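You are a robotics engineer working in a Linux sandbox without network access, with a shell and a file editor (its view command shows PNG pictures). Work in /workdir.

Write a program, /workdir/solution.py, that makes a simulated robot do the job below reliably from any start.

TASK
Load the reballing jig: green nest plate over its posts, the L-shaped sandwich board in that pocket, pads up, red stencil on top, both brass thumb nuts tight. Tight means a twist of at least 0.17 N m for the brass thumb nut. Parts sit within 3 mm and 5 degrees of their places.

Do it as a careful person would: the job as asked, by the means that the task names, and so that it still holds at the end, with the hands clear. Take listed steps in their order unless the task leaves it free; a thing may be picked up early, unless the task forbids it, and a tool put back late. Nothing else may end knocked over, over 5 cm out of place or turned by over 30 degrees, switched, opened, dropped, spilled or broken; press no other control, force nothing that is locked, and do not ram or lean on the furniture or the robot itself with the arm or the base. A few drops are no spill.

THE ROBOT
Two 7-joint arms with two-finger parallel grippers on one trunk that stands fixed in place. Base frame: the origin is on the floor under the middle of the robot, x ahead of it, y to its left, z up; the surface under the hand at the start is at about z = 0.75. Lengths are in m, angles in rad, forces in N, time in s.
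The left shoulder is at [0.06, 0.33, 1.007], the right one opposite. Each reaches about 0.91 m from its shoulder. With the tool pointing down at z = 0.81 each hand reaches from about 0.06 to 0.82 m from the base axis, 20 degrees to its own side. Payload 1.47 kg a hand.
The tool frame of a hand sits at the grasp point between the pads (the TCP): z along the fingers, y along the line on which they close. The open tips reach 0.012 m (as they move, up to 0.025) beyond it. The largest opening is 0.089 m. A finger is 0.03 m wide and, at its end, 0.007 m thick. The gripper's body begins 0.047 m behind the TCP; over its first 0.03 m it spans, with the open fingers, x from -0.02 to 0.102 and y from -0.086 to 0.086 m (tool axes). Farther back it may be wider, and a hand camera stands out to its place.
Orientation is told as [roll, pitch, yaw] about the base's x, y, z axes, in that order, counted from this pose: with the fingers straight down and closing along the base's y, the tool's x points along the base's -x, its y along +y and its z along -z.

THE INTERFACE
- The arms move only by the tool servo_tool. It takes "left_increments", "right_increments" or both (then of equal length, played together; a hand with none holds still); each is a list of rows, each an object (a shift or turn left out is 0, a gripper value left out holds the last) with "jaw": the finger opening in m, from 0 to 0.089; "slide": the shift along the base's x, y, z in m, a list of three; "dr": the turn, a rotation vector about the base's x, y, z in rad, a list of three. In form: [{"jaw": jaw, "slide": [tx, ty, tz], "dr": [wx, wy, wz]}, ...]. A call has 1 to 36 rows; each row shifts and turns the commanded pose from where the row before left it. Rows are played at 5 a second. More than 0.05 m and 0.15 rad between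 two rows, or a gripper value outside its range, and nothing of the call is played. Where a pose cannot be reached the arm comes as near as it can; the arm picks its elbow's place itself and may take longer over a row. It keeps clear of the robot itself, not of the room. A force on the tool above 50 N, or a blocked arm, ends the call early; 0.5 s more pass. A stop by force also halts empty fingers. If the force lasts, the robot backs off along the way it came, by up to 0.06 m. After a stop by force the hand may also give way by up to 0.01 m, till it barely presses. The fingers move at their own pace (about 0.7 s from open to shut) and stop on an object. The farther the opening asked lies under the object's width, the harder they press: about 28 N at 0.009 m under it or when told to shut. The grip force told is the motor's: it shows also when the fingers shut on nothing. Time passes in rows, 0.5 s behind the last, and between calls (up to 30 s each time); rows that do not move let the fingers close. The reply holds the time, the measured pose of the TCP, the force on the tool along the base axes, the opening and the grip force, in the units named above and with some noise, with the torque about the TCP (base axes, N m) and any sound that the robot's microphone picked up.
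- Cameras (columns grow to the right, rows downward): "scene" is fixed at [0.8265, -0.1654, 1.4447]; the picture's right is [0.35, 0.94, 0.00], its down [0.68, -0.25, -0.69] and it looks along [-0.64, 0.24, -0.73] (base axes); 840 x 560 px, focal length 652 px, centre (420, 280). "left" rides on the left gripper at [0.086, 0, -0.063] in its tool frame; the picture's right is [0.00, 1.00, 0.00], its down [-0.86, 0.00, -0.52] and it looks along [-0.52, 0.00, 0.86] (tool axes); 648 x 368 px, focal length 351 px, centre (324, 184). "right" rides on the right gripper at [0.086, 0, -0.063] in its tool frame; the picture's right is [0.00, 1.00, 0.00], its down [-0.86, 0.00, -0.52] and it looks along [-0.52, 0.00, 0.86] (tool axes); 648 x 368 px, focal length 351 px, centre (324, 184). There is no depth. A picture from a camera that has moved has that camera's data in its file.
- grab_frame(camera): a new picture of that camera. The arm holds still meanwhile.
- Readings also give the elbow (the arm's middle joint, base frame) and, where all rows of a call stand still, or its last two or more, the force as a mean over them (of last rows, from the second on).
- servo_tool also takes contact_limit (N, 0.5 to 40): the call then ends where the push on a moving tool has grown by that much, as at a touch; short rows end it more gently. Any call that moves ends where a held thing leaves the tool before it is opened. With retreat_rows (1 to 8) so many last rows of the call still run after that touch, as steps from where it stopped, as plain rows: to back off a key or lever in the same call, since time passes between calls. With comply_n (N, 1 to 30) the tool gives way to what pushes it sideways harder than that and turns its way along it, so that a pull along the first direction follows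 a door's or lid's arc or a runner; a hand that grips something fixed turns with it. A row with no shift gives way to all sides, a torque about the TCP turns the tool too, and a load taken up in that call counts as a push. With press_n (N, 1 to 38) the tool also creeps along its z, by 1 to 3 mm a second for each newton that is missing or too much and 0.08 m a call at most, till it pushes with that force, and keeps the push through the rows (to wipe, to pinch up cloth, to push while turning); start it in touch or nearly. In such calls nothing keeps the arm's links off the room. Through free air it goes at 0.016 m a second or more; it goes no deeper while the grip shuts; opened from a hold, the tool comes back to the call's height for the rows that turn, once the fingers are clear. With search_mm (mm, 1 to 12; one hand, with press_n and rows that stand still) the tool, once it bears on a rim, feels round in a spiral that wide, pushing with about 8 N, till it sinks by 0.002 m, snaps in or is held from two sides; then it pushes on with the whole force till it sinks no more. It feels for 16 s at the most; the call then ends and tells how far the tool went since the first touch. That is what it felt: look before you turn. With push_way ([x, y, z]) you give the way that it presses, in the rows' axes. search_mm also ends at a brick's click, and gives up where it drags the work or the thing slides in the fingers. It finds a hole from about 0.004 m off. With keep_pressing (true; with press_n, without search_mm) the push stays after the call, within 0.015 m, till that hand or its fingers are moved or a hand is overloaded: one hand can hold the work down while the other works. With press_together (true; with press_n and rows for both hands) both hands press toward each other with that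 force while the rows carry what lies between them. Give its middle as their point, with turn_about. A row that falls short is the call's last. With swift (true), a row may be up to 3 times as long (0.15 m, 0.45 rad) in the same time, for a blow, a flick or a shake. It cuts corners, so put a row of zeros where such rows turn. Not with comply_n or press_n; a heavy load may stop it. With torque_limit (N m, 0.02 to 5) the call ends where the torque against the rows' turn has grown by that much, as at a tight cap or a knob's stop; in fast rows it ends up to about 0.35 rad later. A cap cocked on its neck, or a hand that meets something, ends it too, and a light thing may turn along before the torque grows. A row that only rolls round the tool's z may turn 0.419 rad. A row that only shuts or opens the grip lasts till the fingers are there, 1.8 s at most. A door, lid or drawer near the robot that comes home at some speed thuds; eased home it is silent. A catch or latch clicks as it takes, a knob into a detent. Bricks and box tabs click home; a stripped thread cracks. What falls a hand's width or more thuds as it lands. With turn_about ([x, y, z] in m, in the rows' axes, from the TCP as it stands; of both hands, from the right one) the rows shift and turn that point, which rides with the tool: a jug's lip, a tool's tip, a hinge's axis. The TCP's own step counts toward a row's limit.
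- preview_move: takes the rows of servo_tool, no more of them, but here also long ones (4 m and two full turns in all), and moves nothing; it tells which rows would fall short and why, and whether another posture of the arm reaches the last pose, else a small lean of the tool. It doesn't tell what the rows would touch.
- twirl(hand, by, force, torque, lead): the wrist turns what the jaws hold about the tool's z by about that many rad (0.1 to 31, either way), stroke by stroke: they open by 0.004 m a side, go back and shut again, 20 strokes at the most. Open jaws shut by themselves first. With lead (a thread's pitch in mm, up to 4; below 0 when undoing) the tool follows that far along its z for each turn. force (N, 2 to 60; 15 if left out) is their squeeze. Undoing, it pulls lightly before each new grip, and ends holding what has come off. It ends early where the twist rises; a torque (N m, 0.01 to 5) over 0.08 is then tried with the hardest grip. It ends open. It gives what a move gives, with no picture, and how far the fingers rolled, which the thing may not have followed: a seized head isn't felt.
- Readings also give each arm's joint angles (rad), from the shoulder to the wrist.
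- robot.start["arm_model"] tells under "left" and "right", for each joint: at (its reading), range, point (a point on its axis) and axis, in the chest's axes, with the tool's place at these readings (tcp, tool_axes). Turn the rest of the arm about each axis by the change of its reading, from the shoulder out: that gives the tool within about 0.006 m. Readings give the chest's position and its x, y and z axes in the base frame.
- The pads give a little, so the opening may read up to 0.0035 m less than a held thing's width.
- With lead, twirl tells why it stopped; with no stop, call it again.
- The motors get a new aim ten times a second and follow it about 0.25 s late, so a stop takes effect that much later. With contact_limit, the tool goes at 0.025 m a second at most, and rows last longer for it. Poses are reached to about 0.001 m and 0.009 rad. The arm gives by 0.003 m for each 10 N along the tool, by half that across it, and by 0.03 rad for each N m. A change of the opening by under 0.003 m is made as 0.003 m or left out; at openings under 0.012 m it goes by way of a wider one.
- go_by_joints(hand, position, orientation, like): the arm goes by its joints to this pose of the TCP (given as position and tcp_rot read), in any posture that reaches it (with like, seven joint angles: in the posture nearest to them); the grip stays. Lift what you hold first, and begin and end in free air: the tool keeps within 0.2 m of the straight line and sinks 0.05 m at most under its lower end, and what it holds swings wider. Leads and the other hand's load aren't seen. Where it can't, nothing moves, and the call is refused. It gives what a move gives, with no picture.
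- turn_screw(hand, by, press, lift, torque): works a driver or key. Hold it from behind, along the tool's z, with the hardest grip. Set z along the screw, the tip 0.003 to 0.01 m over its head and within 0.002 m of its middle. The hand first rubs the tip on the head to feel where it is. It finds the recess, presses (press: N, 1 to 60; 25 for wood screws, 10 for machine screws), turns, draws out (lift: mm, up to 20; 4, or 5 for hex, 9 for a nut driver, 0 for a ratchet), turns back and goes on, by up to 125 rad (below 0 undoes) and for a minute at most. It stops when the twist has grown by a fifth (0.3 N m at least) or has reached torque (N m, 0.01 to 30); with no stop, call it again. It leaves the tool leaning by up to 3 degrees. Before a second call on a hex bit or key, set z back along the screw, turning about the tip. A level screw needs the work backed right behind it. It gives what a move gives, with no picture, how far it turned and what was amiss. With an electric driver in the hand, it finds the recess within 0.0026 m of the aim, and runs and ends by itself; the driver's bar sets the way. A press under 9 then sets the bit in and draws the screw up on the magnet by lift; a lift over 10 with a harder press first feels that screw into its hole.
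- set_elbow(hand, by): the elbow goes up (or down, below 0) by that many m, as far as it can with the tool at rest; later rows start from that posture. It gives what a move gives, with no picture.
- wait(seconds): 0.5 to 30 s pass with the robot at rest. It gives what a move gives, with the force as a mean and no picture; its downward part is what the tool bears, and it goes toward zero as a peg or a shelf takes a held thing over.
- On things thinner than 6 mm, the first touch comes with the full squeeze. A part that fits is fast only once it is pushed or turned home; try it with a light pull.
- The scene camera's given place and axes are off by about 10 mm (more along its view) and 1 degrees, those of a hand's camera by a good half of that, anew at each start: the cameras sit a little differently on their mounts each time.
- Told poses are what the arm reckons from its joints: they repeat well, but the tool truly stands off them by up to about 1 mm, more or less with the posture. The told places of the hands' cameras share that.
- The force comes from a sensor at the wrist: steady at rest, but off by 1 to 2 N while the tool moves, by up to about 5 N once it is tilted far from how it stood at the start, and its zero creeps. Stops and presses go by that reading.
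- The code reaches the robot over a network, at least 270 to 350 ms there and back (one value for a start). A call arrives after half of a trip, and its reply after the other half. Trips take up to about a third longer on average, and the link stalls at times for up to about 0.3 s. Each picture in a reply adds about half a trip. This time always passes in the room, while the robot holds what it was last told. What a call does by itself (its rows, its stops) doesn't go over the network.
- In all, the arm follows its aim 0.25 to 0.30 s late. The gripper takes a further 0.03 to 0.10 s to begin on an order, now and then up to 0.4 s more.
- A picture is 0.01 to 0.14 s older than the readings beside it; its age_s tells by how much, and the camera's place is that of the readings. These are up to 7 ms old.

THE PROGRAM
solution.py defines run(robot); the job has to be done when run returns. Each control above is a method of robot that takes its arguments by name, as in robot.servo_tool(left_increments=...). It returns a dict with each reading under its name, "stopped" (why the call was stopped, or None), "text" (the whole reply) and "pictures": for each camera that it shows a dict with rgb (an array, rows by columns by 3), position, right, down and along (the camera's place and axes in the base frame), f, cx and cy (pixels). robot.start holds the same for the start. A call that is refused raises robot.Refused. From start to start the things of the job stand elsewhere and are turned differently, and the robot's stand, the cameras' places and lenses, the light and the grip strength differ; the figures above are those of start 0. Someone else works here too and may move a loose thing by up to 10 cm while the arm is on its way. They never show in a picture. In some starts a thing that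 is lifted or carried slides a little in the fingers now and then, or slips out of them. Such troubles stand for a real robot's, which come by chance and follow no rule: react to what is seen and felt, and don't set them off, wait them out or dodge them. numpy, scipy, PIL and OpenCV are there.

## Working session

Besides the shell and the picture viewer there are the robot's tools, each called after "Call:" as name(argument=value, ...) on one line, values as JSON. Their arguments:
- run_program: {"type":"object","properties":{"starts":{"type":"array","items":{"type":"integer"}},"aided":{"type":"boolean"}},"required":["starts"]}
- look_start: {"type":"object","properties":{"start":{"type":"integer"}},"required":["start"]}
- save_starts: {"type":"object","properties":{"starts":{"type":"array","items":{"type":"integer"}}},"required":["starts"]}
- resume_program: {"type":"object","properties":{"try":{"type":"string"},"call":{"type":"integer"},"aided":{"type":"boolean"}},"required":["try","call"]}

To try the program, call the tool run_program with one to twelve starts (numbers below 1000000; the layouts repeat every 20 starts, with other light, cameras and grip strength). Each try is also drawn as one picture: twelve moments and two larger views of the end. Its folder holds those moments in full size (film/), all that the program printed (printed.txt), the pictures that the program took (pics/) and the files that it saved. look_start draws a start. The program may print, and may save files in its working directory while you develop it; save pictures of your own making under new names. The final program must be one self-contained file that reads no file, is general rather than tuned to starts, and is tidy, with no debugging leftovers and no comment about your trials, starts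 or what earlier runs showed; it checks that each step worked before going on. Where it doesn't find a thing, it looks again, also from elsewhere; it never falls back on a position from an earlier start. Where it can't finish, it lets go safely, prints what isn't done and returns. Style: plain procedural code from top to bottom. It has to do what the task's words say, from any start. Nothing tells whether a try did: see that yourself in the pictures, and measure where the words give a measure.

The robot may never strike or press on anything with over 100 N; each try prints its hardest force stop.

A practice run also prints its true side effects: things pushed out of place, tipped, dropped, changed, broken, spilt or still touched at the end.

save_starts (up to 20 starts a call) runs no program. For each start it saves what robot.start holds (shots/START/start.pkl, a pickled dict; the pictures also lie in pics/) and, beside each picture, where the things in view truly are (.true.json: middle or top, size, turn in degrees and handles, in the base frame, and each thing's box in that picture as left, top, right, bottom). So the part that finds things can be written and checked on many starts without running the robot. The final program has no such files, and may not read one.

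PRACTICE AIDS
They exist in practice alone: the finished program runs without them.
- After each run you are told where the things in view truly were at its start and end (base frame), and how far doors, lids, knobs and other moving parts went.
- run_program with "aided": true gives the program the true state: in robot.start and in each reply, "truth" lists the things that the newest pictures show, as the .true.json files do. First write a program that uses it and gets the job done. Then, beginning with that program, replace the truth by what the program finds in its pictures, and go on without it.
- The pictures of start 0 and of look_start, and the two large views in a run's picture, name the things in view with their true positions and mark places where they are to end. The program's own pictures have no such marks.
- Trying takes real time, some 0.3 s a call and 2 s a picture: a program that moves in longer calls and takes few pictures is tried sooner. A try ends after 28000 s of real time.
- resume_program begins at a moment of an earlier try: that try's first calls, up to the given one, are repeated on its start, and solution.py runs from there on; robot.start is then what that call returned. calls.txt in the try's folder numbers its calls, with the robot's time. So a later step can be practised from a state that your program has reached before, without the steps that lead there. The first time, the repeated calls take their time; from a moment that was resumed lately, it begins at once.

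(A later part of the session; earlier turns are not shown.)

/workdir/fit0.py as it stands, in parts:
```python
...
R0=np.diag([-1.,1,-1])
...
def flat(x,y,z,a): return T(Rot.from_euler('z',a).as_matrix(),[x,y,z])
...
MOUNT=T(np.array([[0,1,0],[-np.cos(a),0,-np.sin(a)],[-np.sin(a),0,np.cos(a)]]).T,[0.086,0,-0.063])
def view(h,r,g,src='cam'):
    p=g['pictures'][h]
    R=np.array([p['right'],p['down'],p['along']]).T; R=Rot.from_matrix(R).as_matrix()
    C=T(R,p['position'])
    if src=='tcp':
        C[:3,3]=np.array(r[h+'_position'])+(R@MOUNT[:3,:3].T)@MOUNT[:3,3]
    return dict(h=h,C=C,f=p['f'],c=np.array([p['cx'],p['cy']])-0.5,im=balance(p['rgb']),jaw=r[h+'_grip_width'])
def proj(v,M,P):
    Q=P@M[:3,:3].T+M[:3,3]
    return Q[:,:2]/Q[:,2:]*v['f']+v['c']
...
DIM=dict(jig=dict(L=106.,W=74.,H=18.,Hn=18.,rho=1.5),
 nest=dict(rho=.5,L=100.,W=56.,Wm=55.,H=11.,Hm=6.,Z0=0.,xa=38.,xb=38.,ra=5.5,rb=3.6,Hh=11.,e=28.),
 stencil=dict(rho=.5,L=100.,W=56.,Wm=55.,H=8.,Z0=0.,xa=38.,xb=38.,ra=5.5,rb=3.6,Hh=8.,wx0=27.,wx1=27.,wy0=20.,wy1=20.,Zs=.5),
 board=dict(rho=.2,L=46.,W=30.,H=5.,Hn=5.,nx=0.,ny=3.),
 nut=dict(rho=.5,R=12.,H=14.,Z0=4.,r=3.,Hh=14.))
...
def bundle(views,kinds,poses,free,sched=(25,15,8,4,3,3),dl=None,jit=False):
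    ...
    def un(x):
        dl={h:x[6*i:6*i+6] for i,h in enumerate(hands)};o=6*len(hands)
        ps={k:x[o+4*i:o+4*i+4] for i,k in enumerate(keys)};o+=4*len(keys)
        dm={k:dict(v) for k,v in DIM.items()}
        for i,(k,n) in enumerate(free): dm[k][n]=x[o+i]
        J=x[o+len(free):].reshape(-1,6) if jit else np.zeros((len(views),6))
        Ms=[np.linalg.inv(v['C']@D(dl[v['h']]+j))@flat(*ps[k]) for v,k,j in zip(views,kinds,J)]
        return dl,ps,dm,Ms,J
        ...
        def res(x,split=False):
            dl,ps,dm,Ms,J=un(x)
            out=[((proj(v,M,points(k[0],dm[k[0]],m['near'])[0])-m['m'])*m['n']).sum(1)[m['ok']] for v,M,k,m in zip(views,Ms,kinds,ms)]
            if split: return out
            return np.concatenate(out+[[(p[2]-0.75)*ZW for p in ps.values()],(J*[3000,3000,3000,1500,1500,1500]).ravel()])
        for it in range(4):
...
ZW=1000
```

View /workdir/v/a.png

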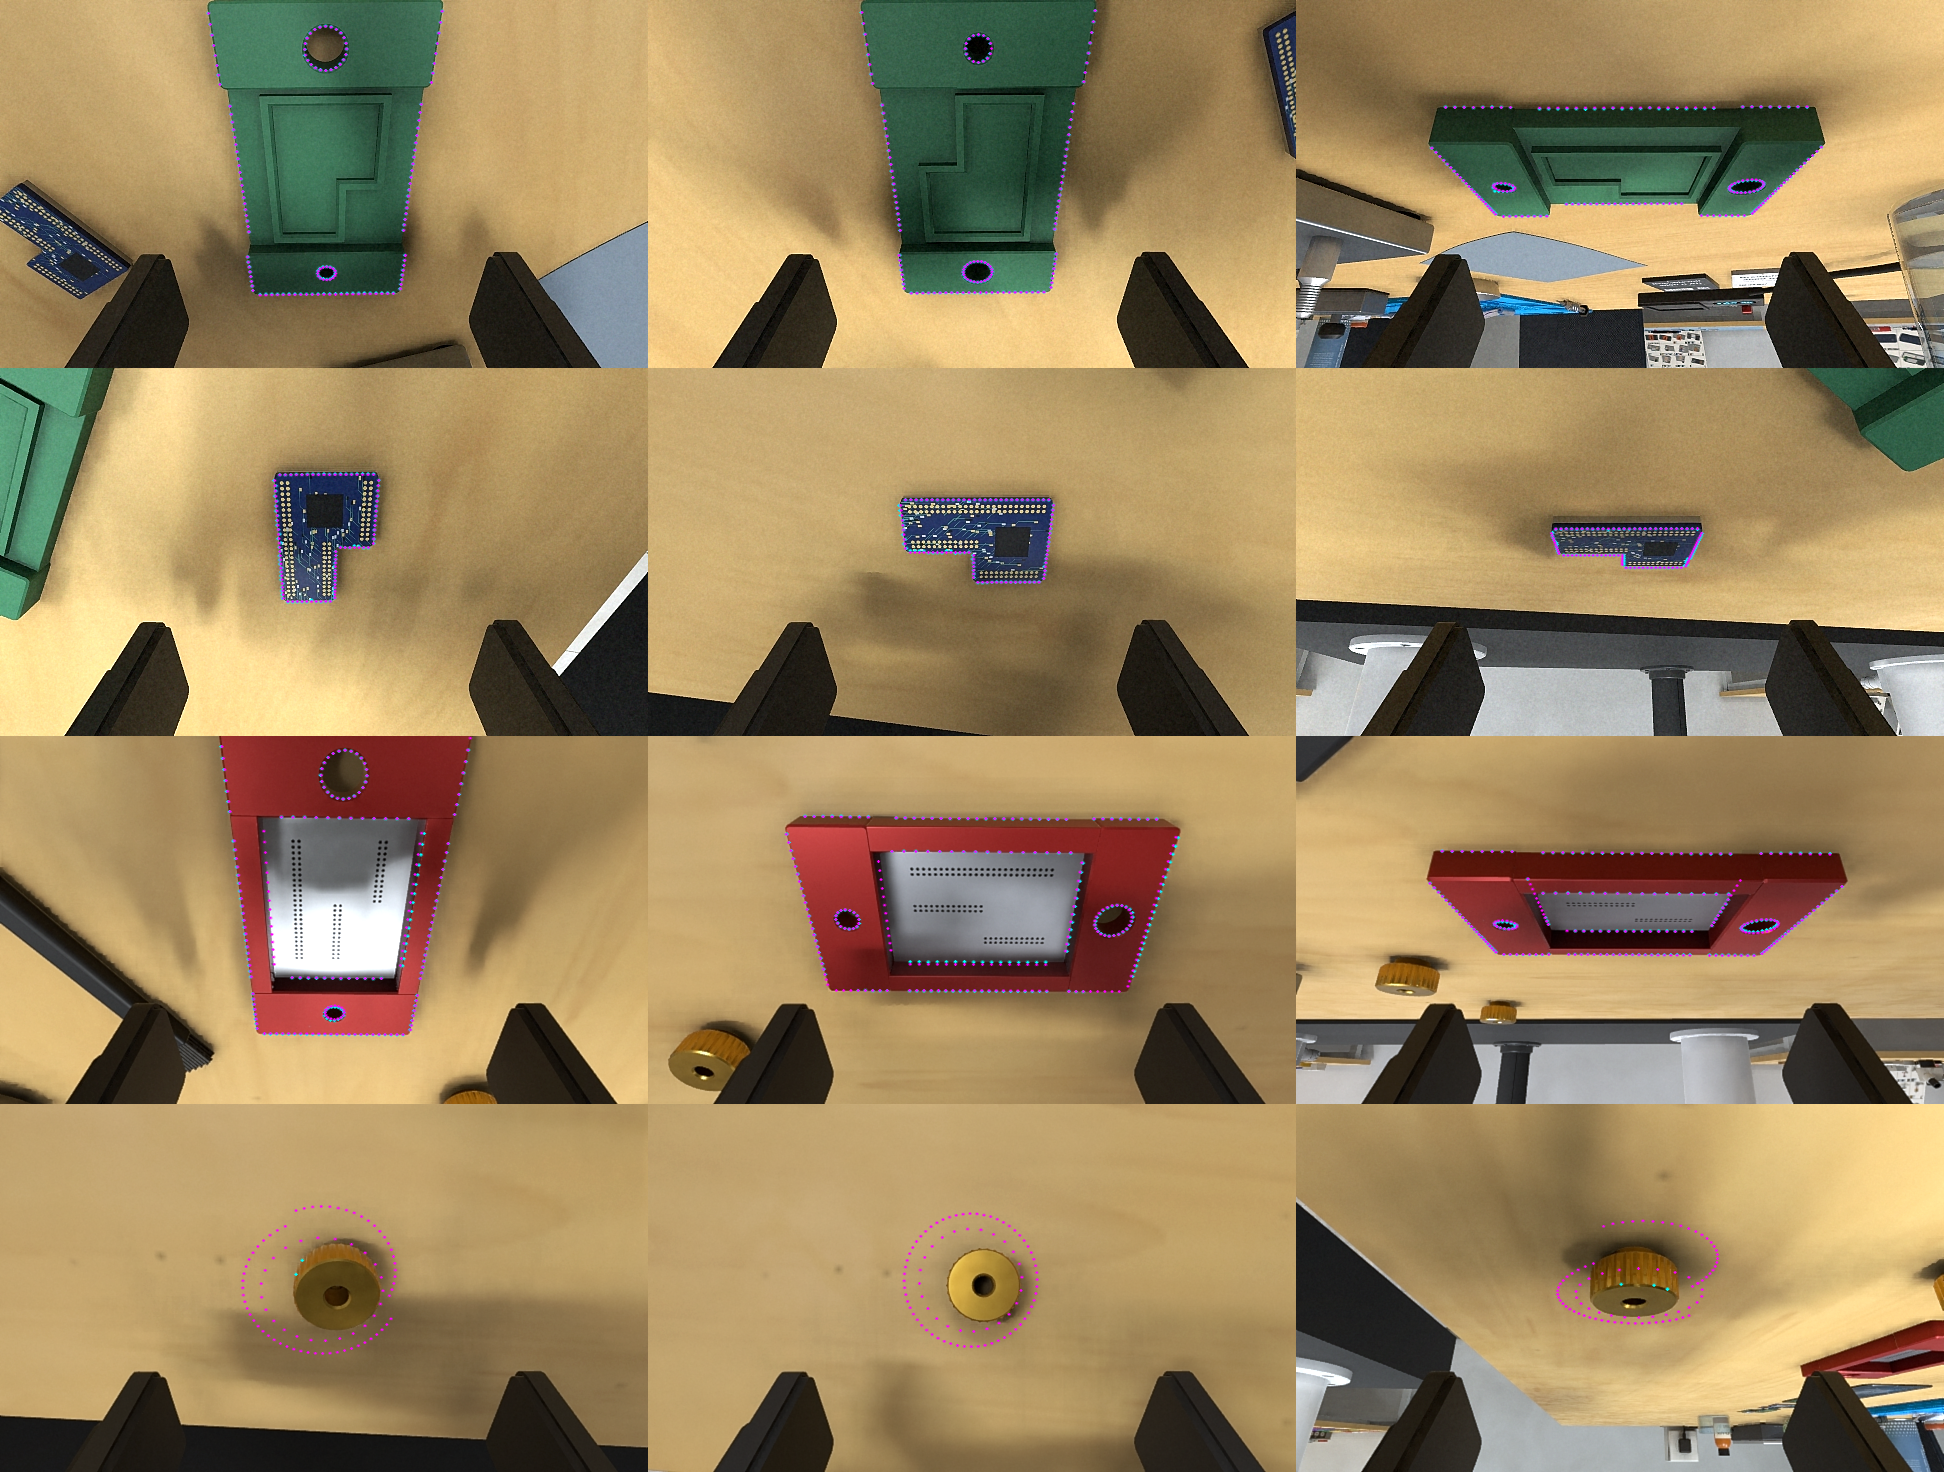

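```bash
cd /workdir; cat > t2.py <<'EOF'
from fit0 import *
S=pickle.load(open('runs/006_start2/shots.pkl','rb'))
for n,h,r,g in S[:36]:
    v=view(h,r,g); Tt=v['C']@np.linalg.inv(MOUNT)
    R=Rot.from_euler('xyz',r[h+'_tcp_rot']).as_matrix()@R0
    print(n,h,np.array(r[h+'_position']),np.array(r[h+'_tcp_rot'])[1:].round(2),(Tt[:3,3]-r[h+'_position'])*1000,Rot.from_matrix(Tt[:3,:3]@R.T).as_rotvec()*1000)
for s in range(8):
    r=pickle.load(open(f'shots/{s}/start.pkl','rb'))
    for h in ['left','right']:
        v=view(h,r,r); Tt=v['C']@np.linalg.inv(MOUNT)
        print(s,h,np.array(r[h+'_position']),(Tt[:3,3]-r[h+'_position'])*1000, (np.array(r['arm_model'][h]['tcp'])+r['chest position']-r[h+'_position'])*1000)
EOF
python3 t2.py
```

```text
jig left [0.483 0.02  0.825] [ 0. -0.] [-1.537 -0.858  1.449] [ 1.055 -1.41   0.554]
jig left [0.465 0.038 0.825] [0.   1.57] [-0.915 -1.164  1.35 ] [ 0.577 -0.906 -1.39 ]
jig left [0.447 0.02  0.825] [-0.    3.14] [-0.909 -0.881  1.35 ] [ 0.234 -0.261 -0.077]
jig left [0.465 0.002 0.826] [ 0.   -1.57] [-1.091 -0.626  0.799] [ 1.174 -0.924 -1.528]
jig left [0.506 0.019 0.827] [0.54 0.  ] [-1.383 -1.086  1.368] [ 1.797  0.544 -1.096]
jig left [0.442 0.02  0.835] [-0.6  -0.01] [-1.263 -0.845  1.362] [ 0.247 -0.16  -1.016]
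nest left [0.467 0.157 0.791] [-0.   -1.94] [-1.224 -0.734  1.132] [ 1.432 -0.826 -0.402]
nest left [0.5   0.172 0.791] [ 0.   -0.36] [-1.444 -0.941  1.561] [ 0.961 -1.117 -1.27 ]
nest left [0.485 0.205 0.791] [-0.   1.2] [-0.919 -1.179  1.478] [ 2.295 -1.114 -1.508]
nest left [0.452 0.191 0.791] [0.   2.78] [-1.112 -1.162  1.394] [ 0.023 -1.33  -1.405]
nest left [0.461 0.142 0.791] [ 0.54 -1.94] [-1.186 -0.404  1.447] [-0.63  -0.131 -0.965]
nest left [0.475 0.181 0.801] [-0.6  -0.36] [-1.581 -0.947  1.073] [ 0.915 -0.115 -0.92 ]
sandwich left [0.364 0.213 0.79 ] [0.  1.8] [-1.081 -1.334  1.531] [ 1.29  -0.329 -0.852]
sandwich left [0.345 0.183 0.79 ] [ 0.   -2.91] [-1.099 -0.664  1.207] [ 1.057 -0.865 -0.964]
sandwich left [0.375 0.164 0.79 ] [-0.   -1.35] [-0.833 -0.827  1.288] [ 0.768 -1.15  -0.728]
sandwich left [0.394 0.195 0.79 ] [0.   0.22] [-1.052 -0.926  1.215] [ 0.031 -1.027 -0.12 ]
sandwich left [0.361 0.229 0.791] [0.55 1.79] [-1.36  -1.058  1.23 ] [ 0.862 -0.848 -0.916]
sandwich left [0.376 0.191 0.8  ] [-0.6  -2.91] [-0.972 -0.817  1.238] [ 0.294 -1.391  0.669]
jig right [0.483 0.021 0.825] [-0. -0.] [ 0.04  -1.013 -0.231] [ 1.089 -0.437  0.374]
jig right [0.465 0.002 0.826] [-0.   -1.56] [ 0.096 -0.766 -0.407] [ 0.922  0.086 -1.434]
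jig right [0.447 0.019 0.825] [ 0.   -3.14] [ 0.179 -0.742  0.031] [ 0.903  0.363 -1.558]
jig right [0.465 0.038 0.825] [-0.    1.57] [ 0.245 -1.599  0.314] [ 0.798 -0.496 -1.646]
stencil right [ 0.502 -0.167  0.79 ] [0.   1.57] [ 0.261 -1.236  0.28 ] [ 1.27  -0.717 -0.742]
stencil right [ 0.476 -0.195  0.79 ] [0.   3.14] [ 0.536 -0.821  0.151] [ 1.348 -0.566 -1.8  ]
stencil right [ 0.502 -0.221  0.791] [-0.   -1.57] [-0.047 -0.601 -0.162] [ 0.397  0.466 -1.461]
stencil right [ 0.528 -0.194  0.79 ] [-0.  0.] [-0.145 -1.085 -0.188] [ 1.969 -0.462 -0.105]
stencil right [ 0.501 -0.153  0.792] [0.54 1.58] [ 0.375 -1.27   0.415] [ 0.616 -1.627  1.022]
stencil right [ 0.504 -0.193  0.8  ] [-0.6  -3.14] [ 0.359 -1.07  -0.557] [ 1.006 -2.005 -0.902]
nut right [ 0.312 -0.105  0.791] [-0.   -3.06] [ 0.398 -0.844 -0.329] [ 1.788  0.134 -0.67 ]
nut right [ 0.342 -0.13   0.791] [-0.   -1.48] [-0.108 -0.72  -0.023] [ 1.977 -0.361 -1.418]
nut right [ 0.365 -0.101  0.791] [-0.    0.09] [-0.041 -0.974  0.331] [ 0.564 -1.959  0.049]
nut right [ 0.337 -0.076  0.791] [0.   1.66] [ 0.335 -1.241  0.202] [2.002 0.262 0.307]
nut right [ 0.298 -0.106  0.791] [ 0.55 -3.06] [ 0.199 -0.877 -0.031] [1.523 0.29  0.624]
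nut right [ 0.339 -0.108  0.8  ] [-0.6  -1.47] [ 0.044 -0.783 -0.246] [ 1.148 -1.015 -1.045]
jaw0.089 right [ 0.33  -0.249  0.782] [-0.01 -0.8 ] [-0.055 -0.814 -0.155] [ 1.714 -0.8   -0.966]
jaw0.075 right [ 0.33  -0.25   0.782] [-0.01 -0.8 ] [ 0.206 -0.802 -0.219] [ 1.42  -1.086 -0.454]
0 left [0.418 0.2   1.052] [-0.02  -1.312  0.773] [-0.1 -0.2  0. ]
0 right [ 0.366 -0.138  1.092] [ 0.677 -0.414 -0.232] [-0.1 -0.3 -0.1]
1 left [0.466 0.23  0.997] [0.049 0.992 1.03 ] [ 0.  -0.5 -0.1]
1 right [ 0.376 -0.112  1.071] [-1.029  0.667 -0.039] [ 0.  -0.4  0. ]
2 left [0.427 0.178 1.021] [-1.378 -1.137  1.23 ] [ 0.2  0.  -0.1]
2 right [ 0.428 -0.174  1.02 ] [-0.015 -1.013  0.08 ] [ 0.1  0.  -0.1]
3 left [0.475 0.245 1.008] [-1.071  0.818  1.076] [ 0.2 -0.1  0.3]
3 right [ 0.413 -0.21   1.057] [-0.967 -0.27  -0.055] [-0.1 -0.1  0. ]
4 left [0.463 0.024 1.097] [ 0.719 -0.382  0.826] [ 0.  -0.1  0.2]
4 right [ 0.426 -0.484  1.043] [ 0.385  0.363 -0.22 ] [-0.3  0.  -0.1]
5 left [0.436 0.155 1.063] [ 0.68  -1.008  0.873] [ 0.  -0.1 -0.1]
5 right [ 0.407 -0.221  1.032] [0.628 0.031 0.312] [-0.2 -0.3  0.2]
6 left [0.408 0.39  1.024] [1.155 0.546 1.151] [0.  0.  0.1]
6 right [ 0.39  -0.04   1.073] [ 0.177  0.886 -0.032] [0. 0. 0.]
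7 left [0.45  0.109 1.028] [-0.864 -0.884  0.85 ] [ 0.2 -0.5 -0.1]
7 right [ 0.388 -0.253  1.101] [-0.104 -0.621 -0.129] [-0.2 -0.3 -0.2]
```

```bash
cd /workdir; python3 - <<'EOF'
s=open('fit0.py').read()
s=s.replace("@flat(*ps[k]) for","@flat(*(ps[k]*[1,1,1,k[0]!='nut'])) for")
s=s.replace("[(p[2]-0.75)*ZW for p in ps.values()]","[(p[2]-ZT[k[1]])*ZW for k,p in ps.items()]")
s=s.replace("ZW=1000","ZW=30000;ZT=dict(left=.7513,right=.7497)")
s=s.replace("xa=38.,xb=38.,ra=5.5,rb=3.6","xa=39.,xb=39.,ra=5.3,rb=3.3").replace("wx0=27.,wx1=27.,wy0=20.,wy1=20.","wx0=29.,wx1=29.,wy0=21.,wy1=21.").replace("nx=0.","nx=-1.")
open('fit0.py','w').write(s)
EOF
cat > t1.py <<'EOF'
from fit0 import *
import sys
S=pickle.load(open('runs/006_start2/shots.pkl','rb'))
P0=dict(jig=[.465,.02,.75,np.pi/2],nest=[.475,.1805,.751,np.radians(69)],board=[.369,.188,.751,np.radians(-77)],stencil=[.502,-.1945,.75,np.radians(-90)],nut=[.339,-.1035,.75,0])
V=[];K=[]
for n,h,r,g in S:
    n=n.replace('sandwich','board')
    if n in P0: V.append(view(h,r,g));K.append((n,h))
dl=dict(left=np.r_[-1.7e-3,3.86e-3,2.27e-3,np.radians([-.03,.19,.27])],right=np.r_[-4.07e-3,.97e-3,10.44e-3,np.radians([-.6,.3,-.2])])
dl,ps,Ms,ms,_=bundle(V,K,{k:np.array(P0[k[0]]) for k in K},[],dl=dl,sched=(6,4,3))
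dl,ps,Ms,ms,_=bundle(V,K,ps,[('jig','H'),('jig','rho'),('jig','Hn'),('jig','L'),('jig','W')]+[(k,n) for k in('nest','stencil') for n in ['xa','xb','ra','rb','Hh','Wm','rho','Z0','H','L','W']]+[('nest','Hm')]+[('stencil',n) for n in ['wx0','wx1','wy0','wy1','Zs']]+[('board',n) for n in['nx','ny','H','Hn','L','W']]+[('nut',n) for n in ['R','Z0','r','Hh','H']],dl=dl,sched=(4,3,3))
pickle.dump((dl,ps,Ms,DIM),open('cal2.pkl','wb'))
def rect_im(v,M,z,ext,res=0.1,plane='z'):
    xs=np.arange(ext[0],ext[1],res);ys=np.arange(ext[3],ext[2],-res)
    X,Y=np.meshgrid(xs,ys)
    P=np.c_[X.ravel(),Y.ravel(),np.full(X.size,z)] if plane=='z' else np.c_[X.ravel(),np.full(X.size,z),Y.ravel()]
    u=proj(v,M,P/1000).astype(np.float32).reshape(*X.shape,2)
    im=np.clip(cv2.remap(v['im'],u[...,0],u[...,1],cv2.INTER_CUBIC)*1.3,0,255).astype(np.uint8)[:,:,::-1].copy()
    for x in range(int(np.ceil(ext[0])),int(ext[1])):
        c=int(round((x-ext[0])/res)); cv2.line(im,(c,0),(c,14 if x%5==0 else 6),(255,255,255))
        if x%10==0: cv2.putText(im,str(x),(c-8,28),0,.4,(255,255,255))
    for y in range(int(np.ceil(ext[2])),int(ext[3])):
        c=int(round((ext[3]-y)/res)); cv2.line(im,(0,c),(14 if y%5==0 else 6,c),(255,255,255))
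        if y%10==0: cv2.putText(im,str(y),(16,c+4),0,.4,(255,255,255))
    return im
a=[rect_im(V[i],Ms[i],8,(-32,32,-22,22),0.066) for i in (6,8,7,10)]
b=rect_im(V[5],Ms[5],0,(-48,48,10,52),0.05,'y')
A=np.vstack([np.hstack(a[:2]),np.hstack(a[2:])])
cv2.imwrite('v/a.png',A);cv2.imwrite('v/b.png',b)
EOF
time python3 t1.py
```

```text
rms [0.544 0.677 0.418 1.395 0.34  0.28  0.417 0.356 0.337 0.445 0.278 0.405 0.663 0.283 0.752 0.696 0.769 0.773 0.64  0.403 0.603 0.316 1.135 0.774 0.735 0.743 0.545 0.488
 0.564 1.306 2.027 1.818 2.15  1.248]
left [-1.593  3.536  2.281] [-0.194  0.131  0.29 ]
right [-4.545  1.34  10.312] [-0.542  0.489 -0.157]
('jig', 'left') [463.841  19.267 751.25 ] 89.8763774199583
('nest', 'left') [474.338 180.389 751.318] 69.02437486708969
('board', 'left') [368.99  187.538 751.327] -77.33988345285249
('jig', 'right') [464.738  19.025 749.635] 90.14443617326212
('stencil', 'right') [ 501.908 -194.606  749.705] -90.24187217625261
('nut', 'right') [ 338.63  -103.853  749.735] 0.0

rms [0.322 0.366 0.452 0.354 0.337 0.425 0.315 0.263 0.245 0.269 0.198 0.259 0.561 0.68  0.948 0.346 0.377 1.342 0.539 0.415 0.332 0.508 0.595 0.486 0.34  0.599 0.394 0.261
 0.739 0.343 1.929 0.557 1.894 0.424]
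left [-1.662  3.773  1.51 ] [-0.05   0.16   0.271]
right [-4.221  0.923  9.402] [-0.628  0.334 -0.158]
('jig', 'left') [463.843  19.287 751.306] 89.98068544806728
('nest', 'left') [474.353 180.43  751.3  ] 69.04652989216204
('board', 'left') [369.045 187.543 751.3  ] -76.95975223218892
('jig', 'right') [464.805  19.105 749.694] 90.05265792160556
('stencil', 'right') [ 501.908 -194.638  749.7  ] -90.2808483643668
('nut', 'right') [ 338.798 -103.704  749.7  ] 0.0
jig H 16.51; jig rho -0.8; jig Hn 16.15; jig L 106.02; jig W 73.56; nest xa 39.37; nest xb 39.33; nest ra 5.34; nest rb 3.34; nest Hh 10.64; nest Wm 55.41; nest rho -0.3; nest Z0 0.18; nest H 10.62; nest L 100.56; nest W 56.3; stencil xa 39.6; stencil xb 39.4; stencil ra 5.42; stencil rb 3.35; stencil Hh 7.46; stencil Wm 56.21; stencil rho 0.15; stencil Z0 -0.03; stencil H 7.54; stencil L 100.92; stencil W 56.64; nest Hm 5.91; stencil wx0 29.5; stencil wx1 29.49; stencil wy0 21.39; stencil wy1 21.25; stencil Zs 0.4; board nx -1.17; board ny 3.06; board H 5.0; board Hn 5.26; board L 46.61; board W 30.67; nut R 12.09; nut Z0 4.59; nut r 3.47; nut Hh 13.52; nut H 14.2; 
real	0m13.101s
user	0m15.514s
sys	0m0.378s
```

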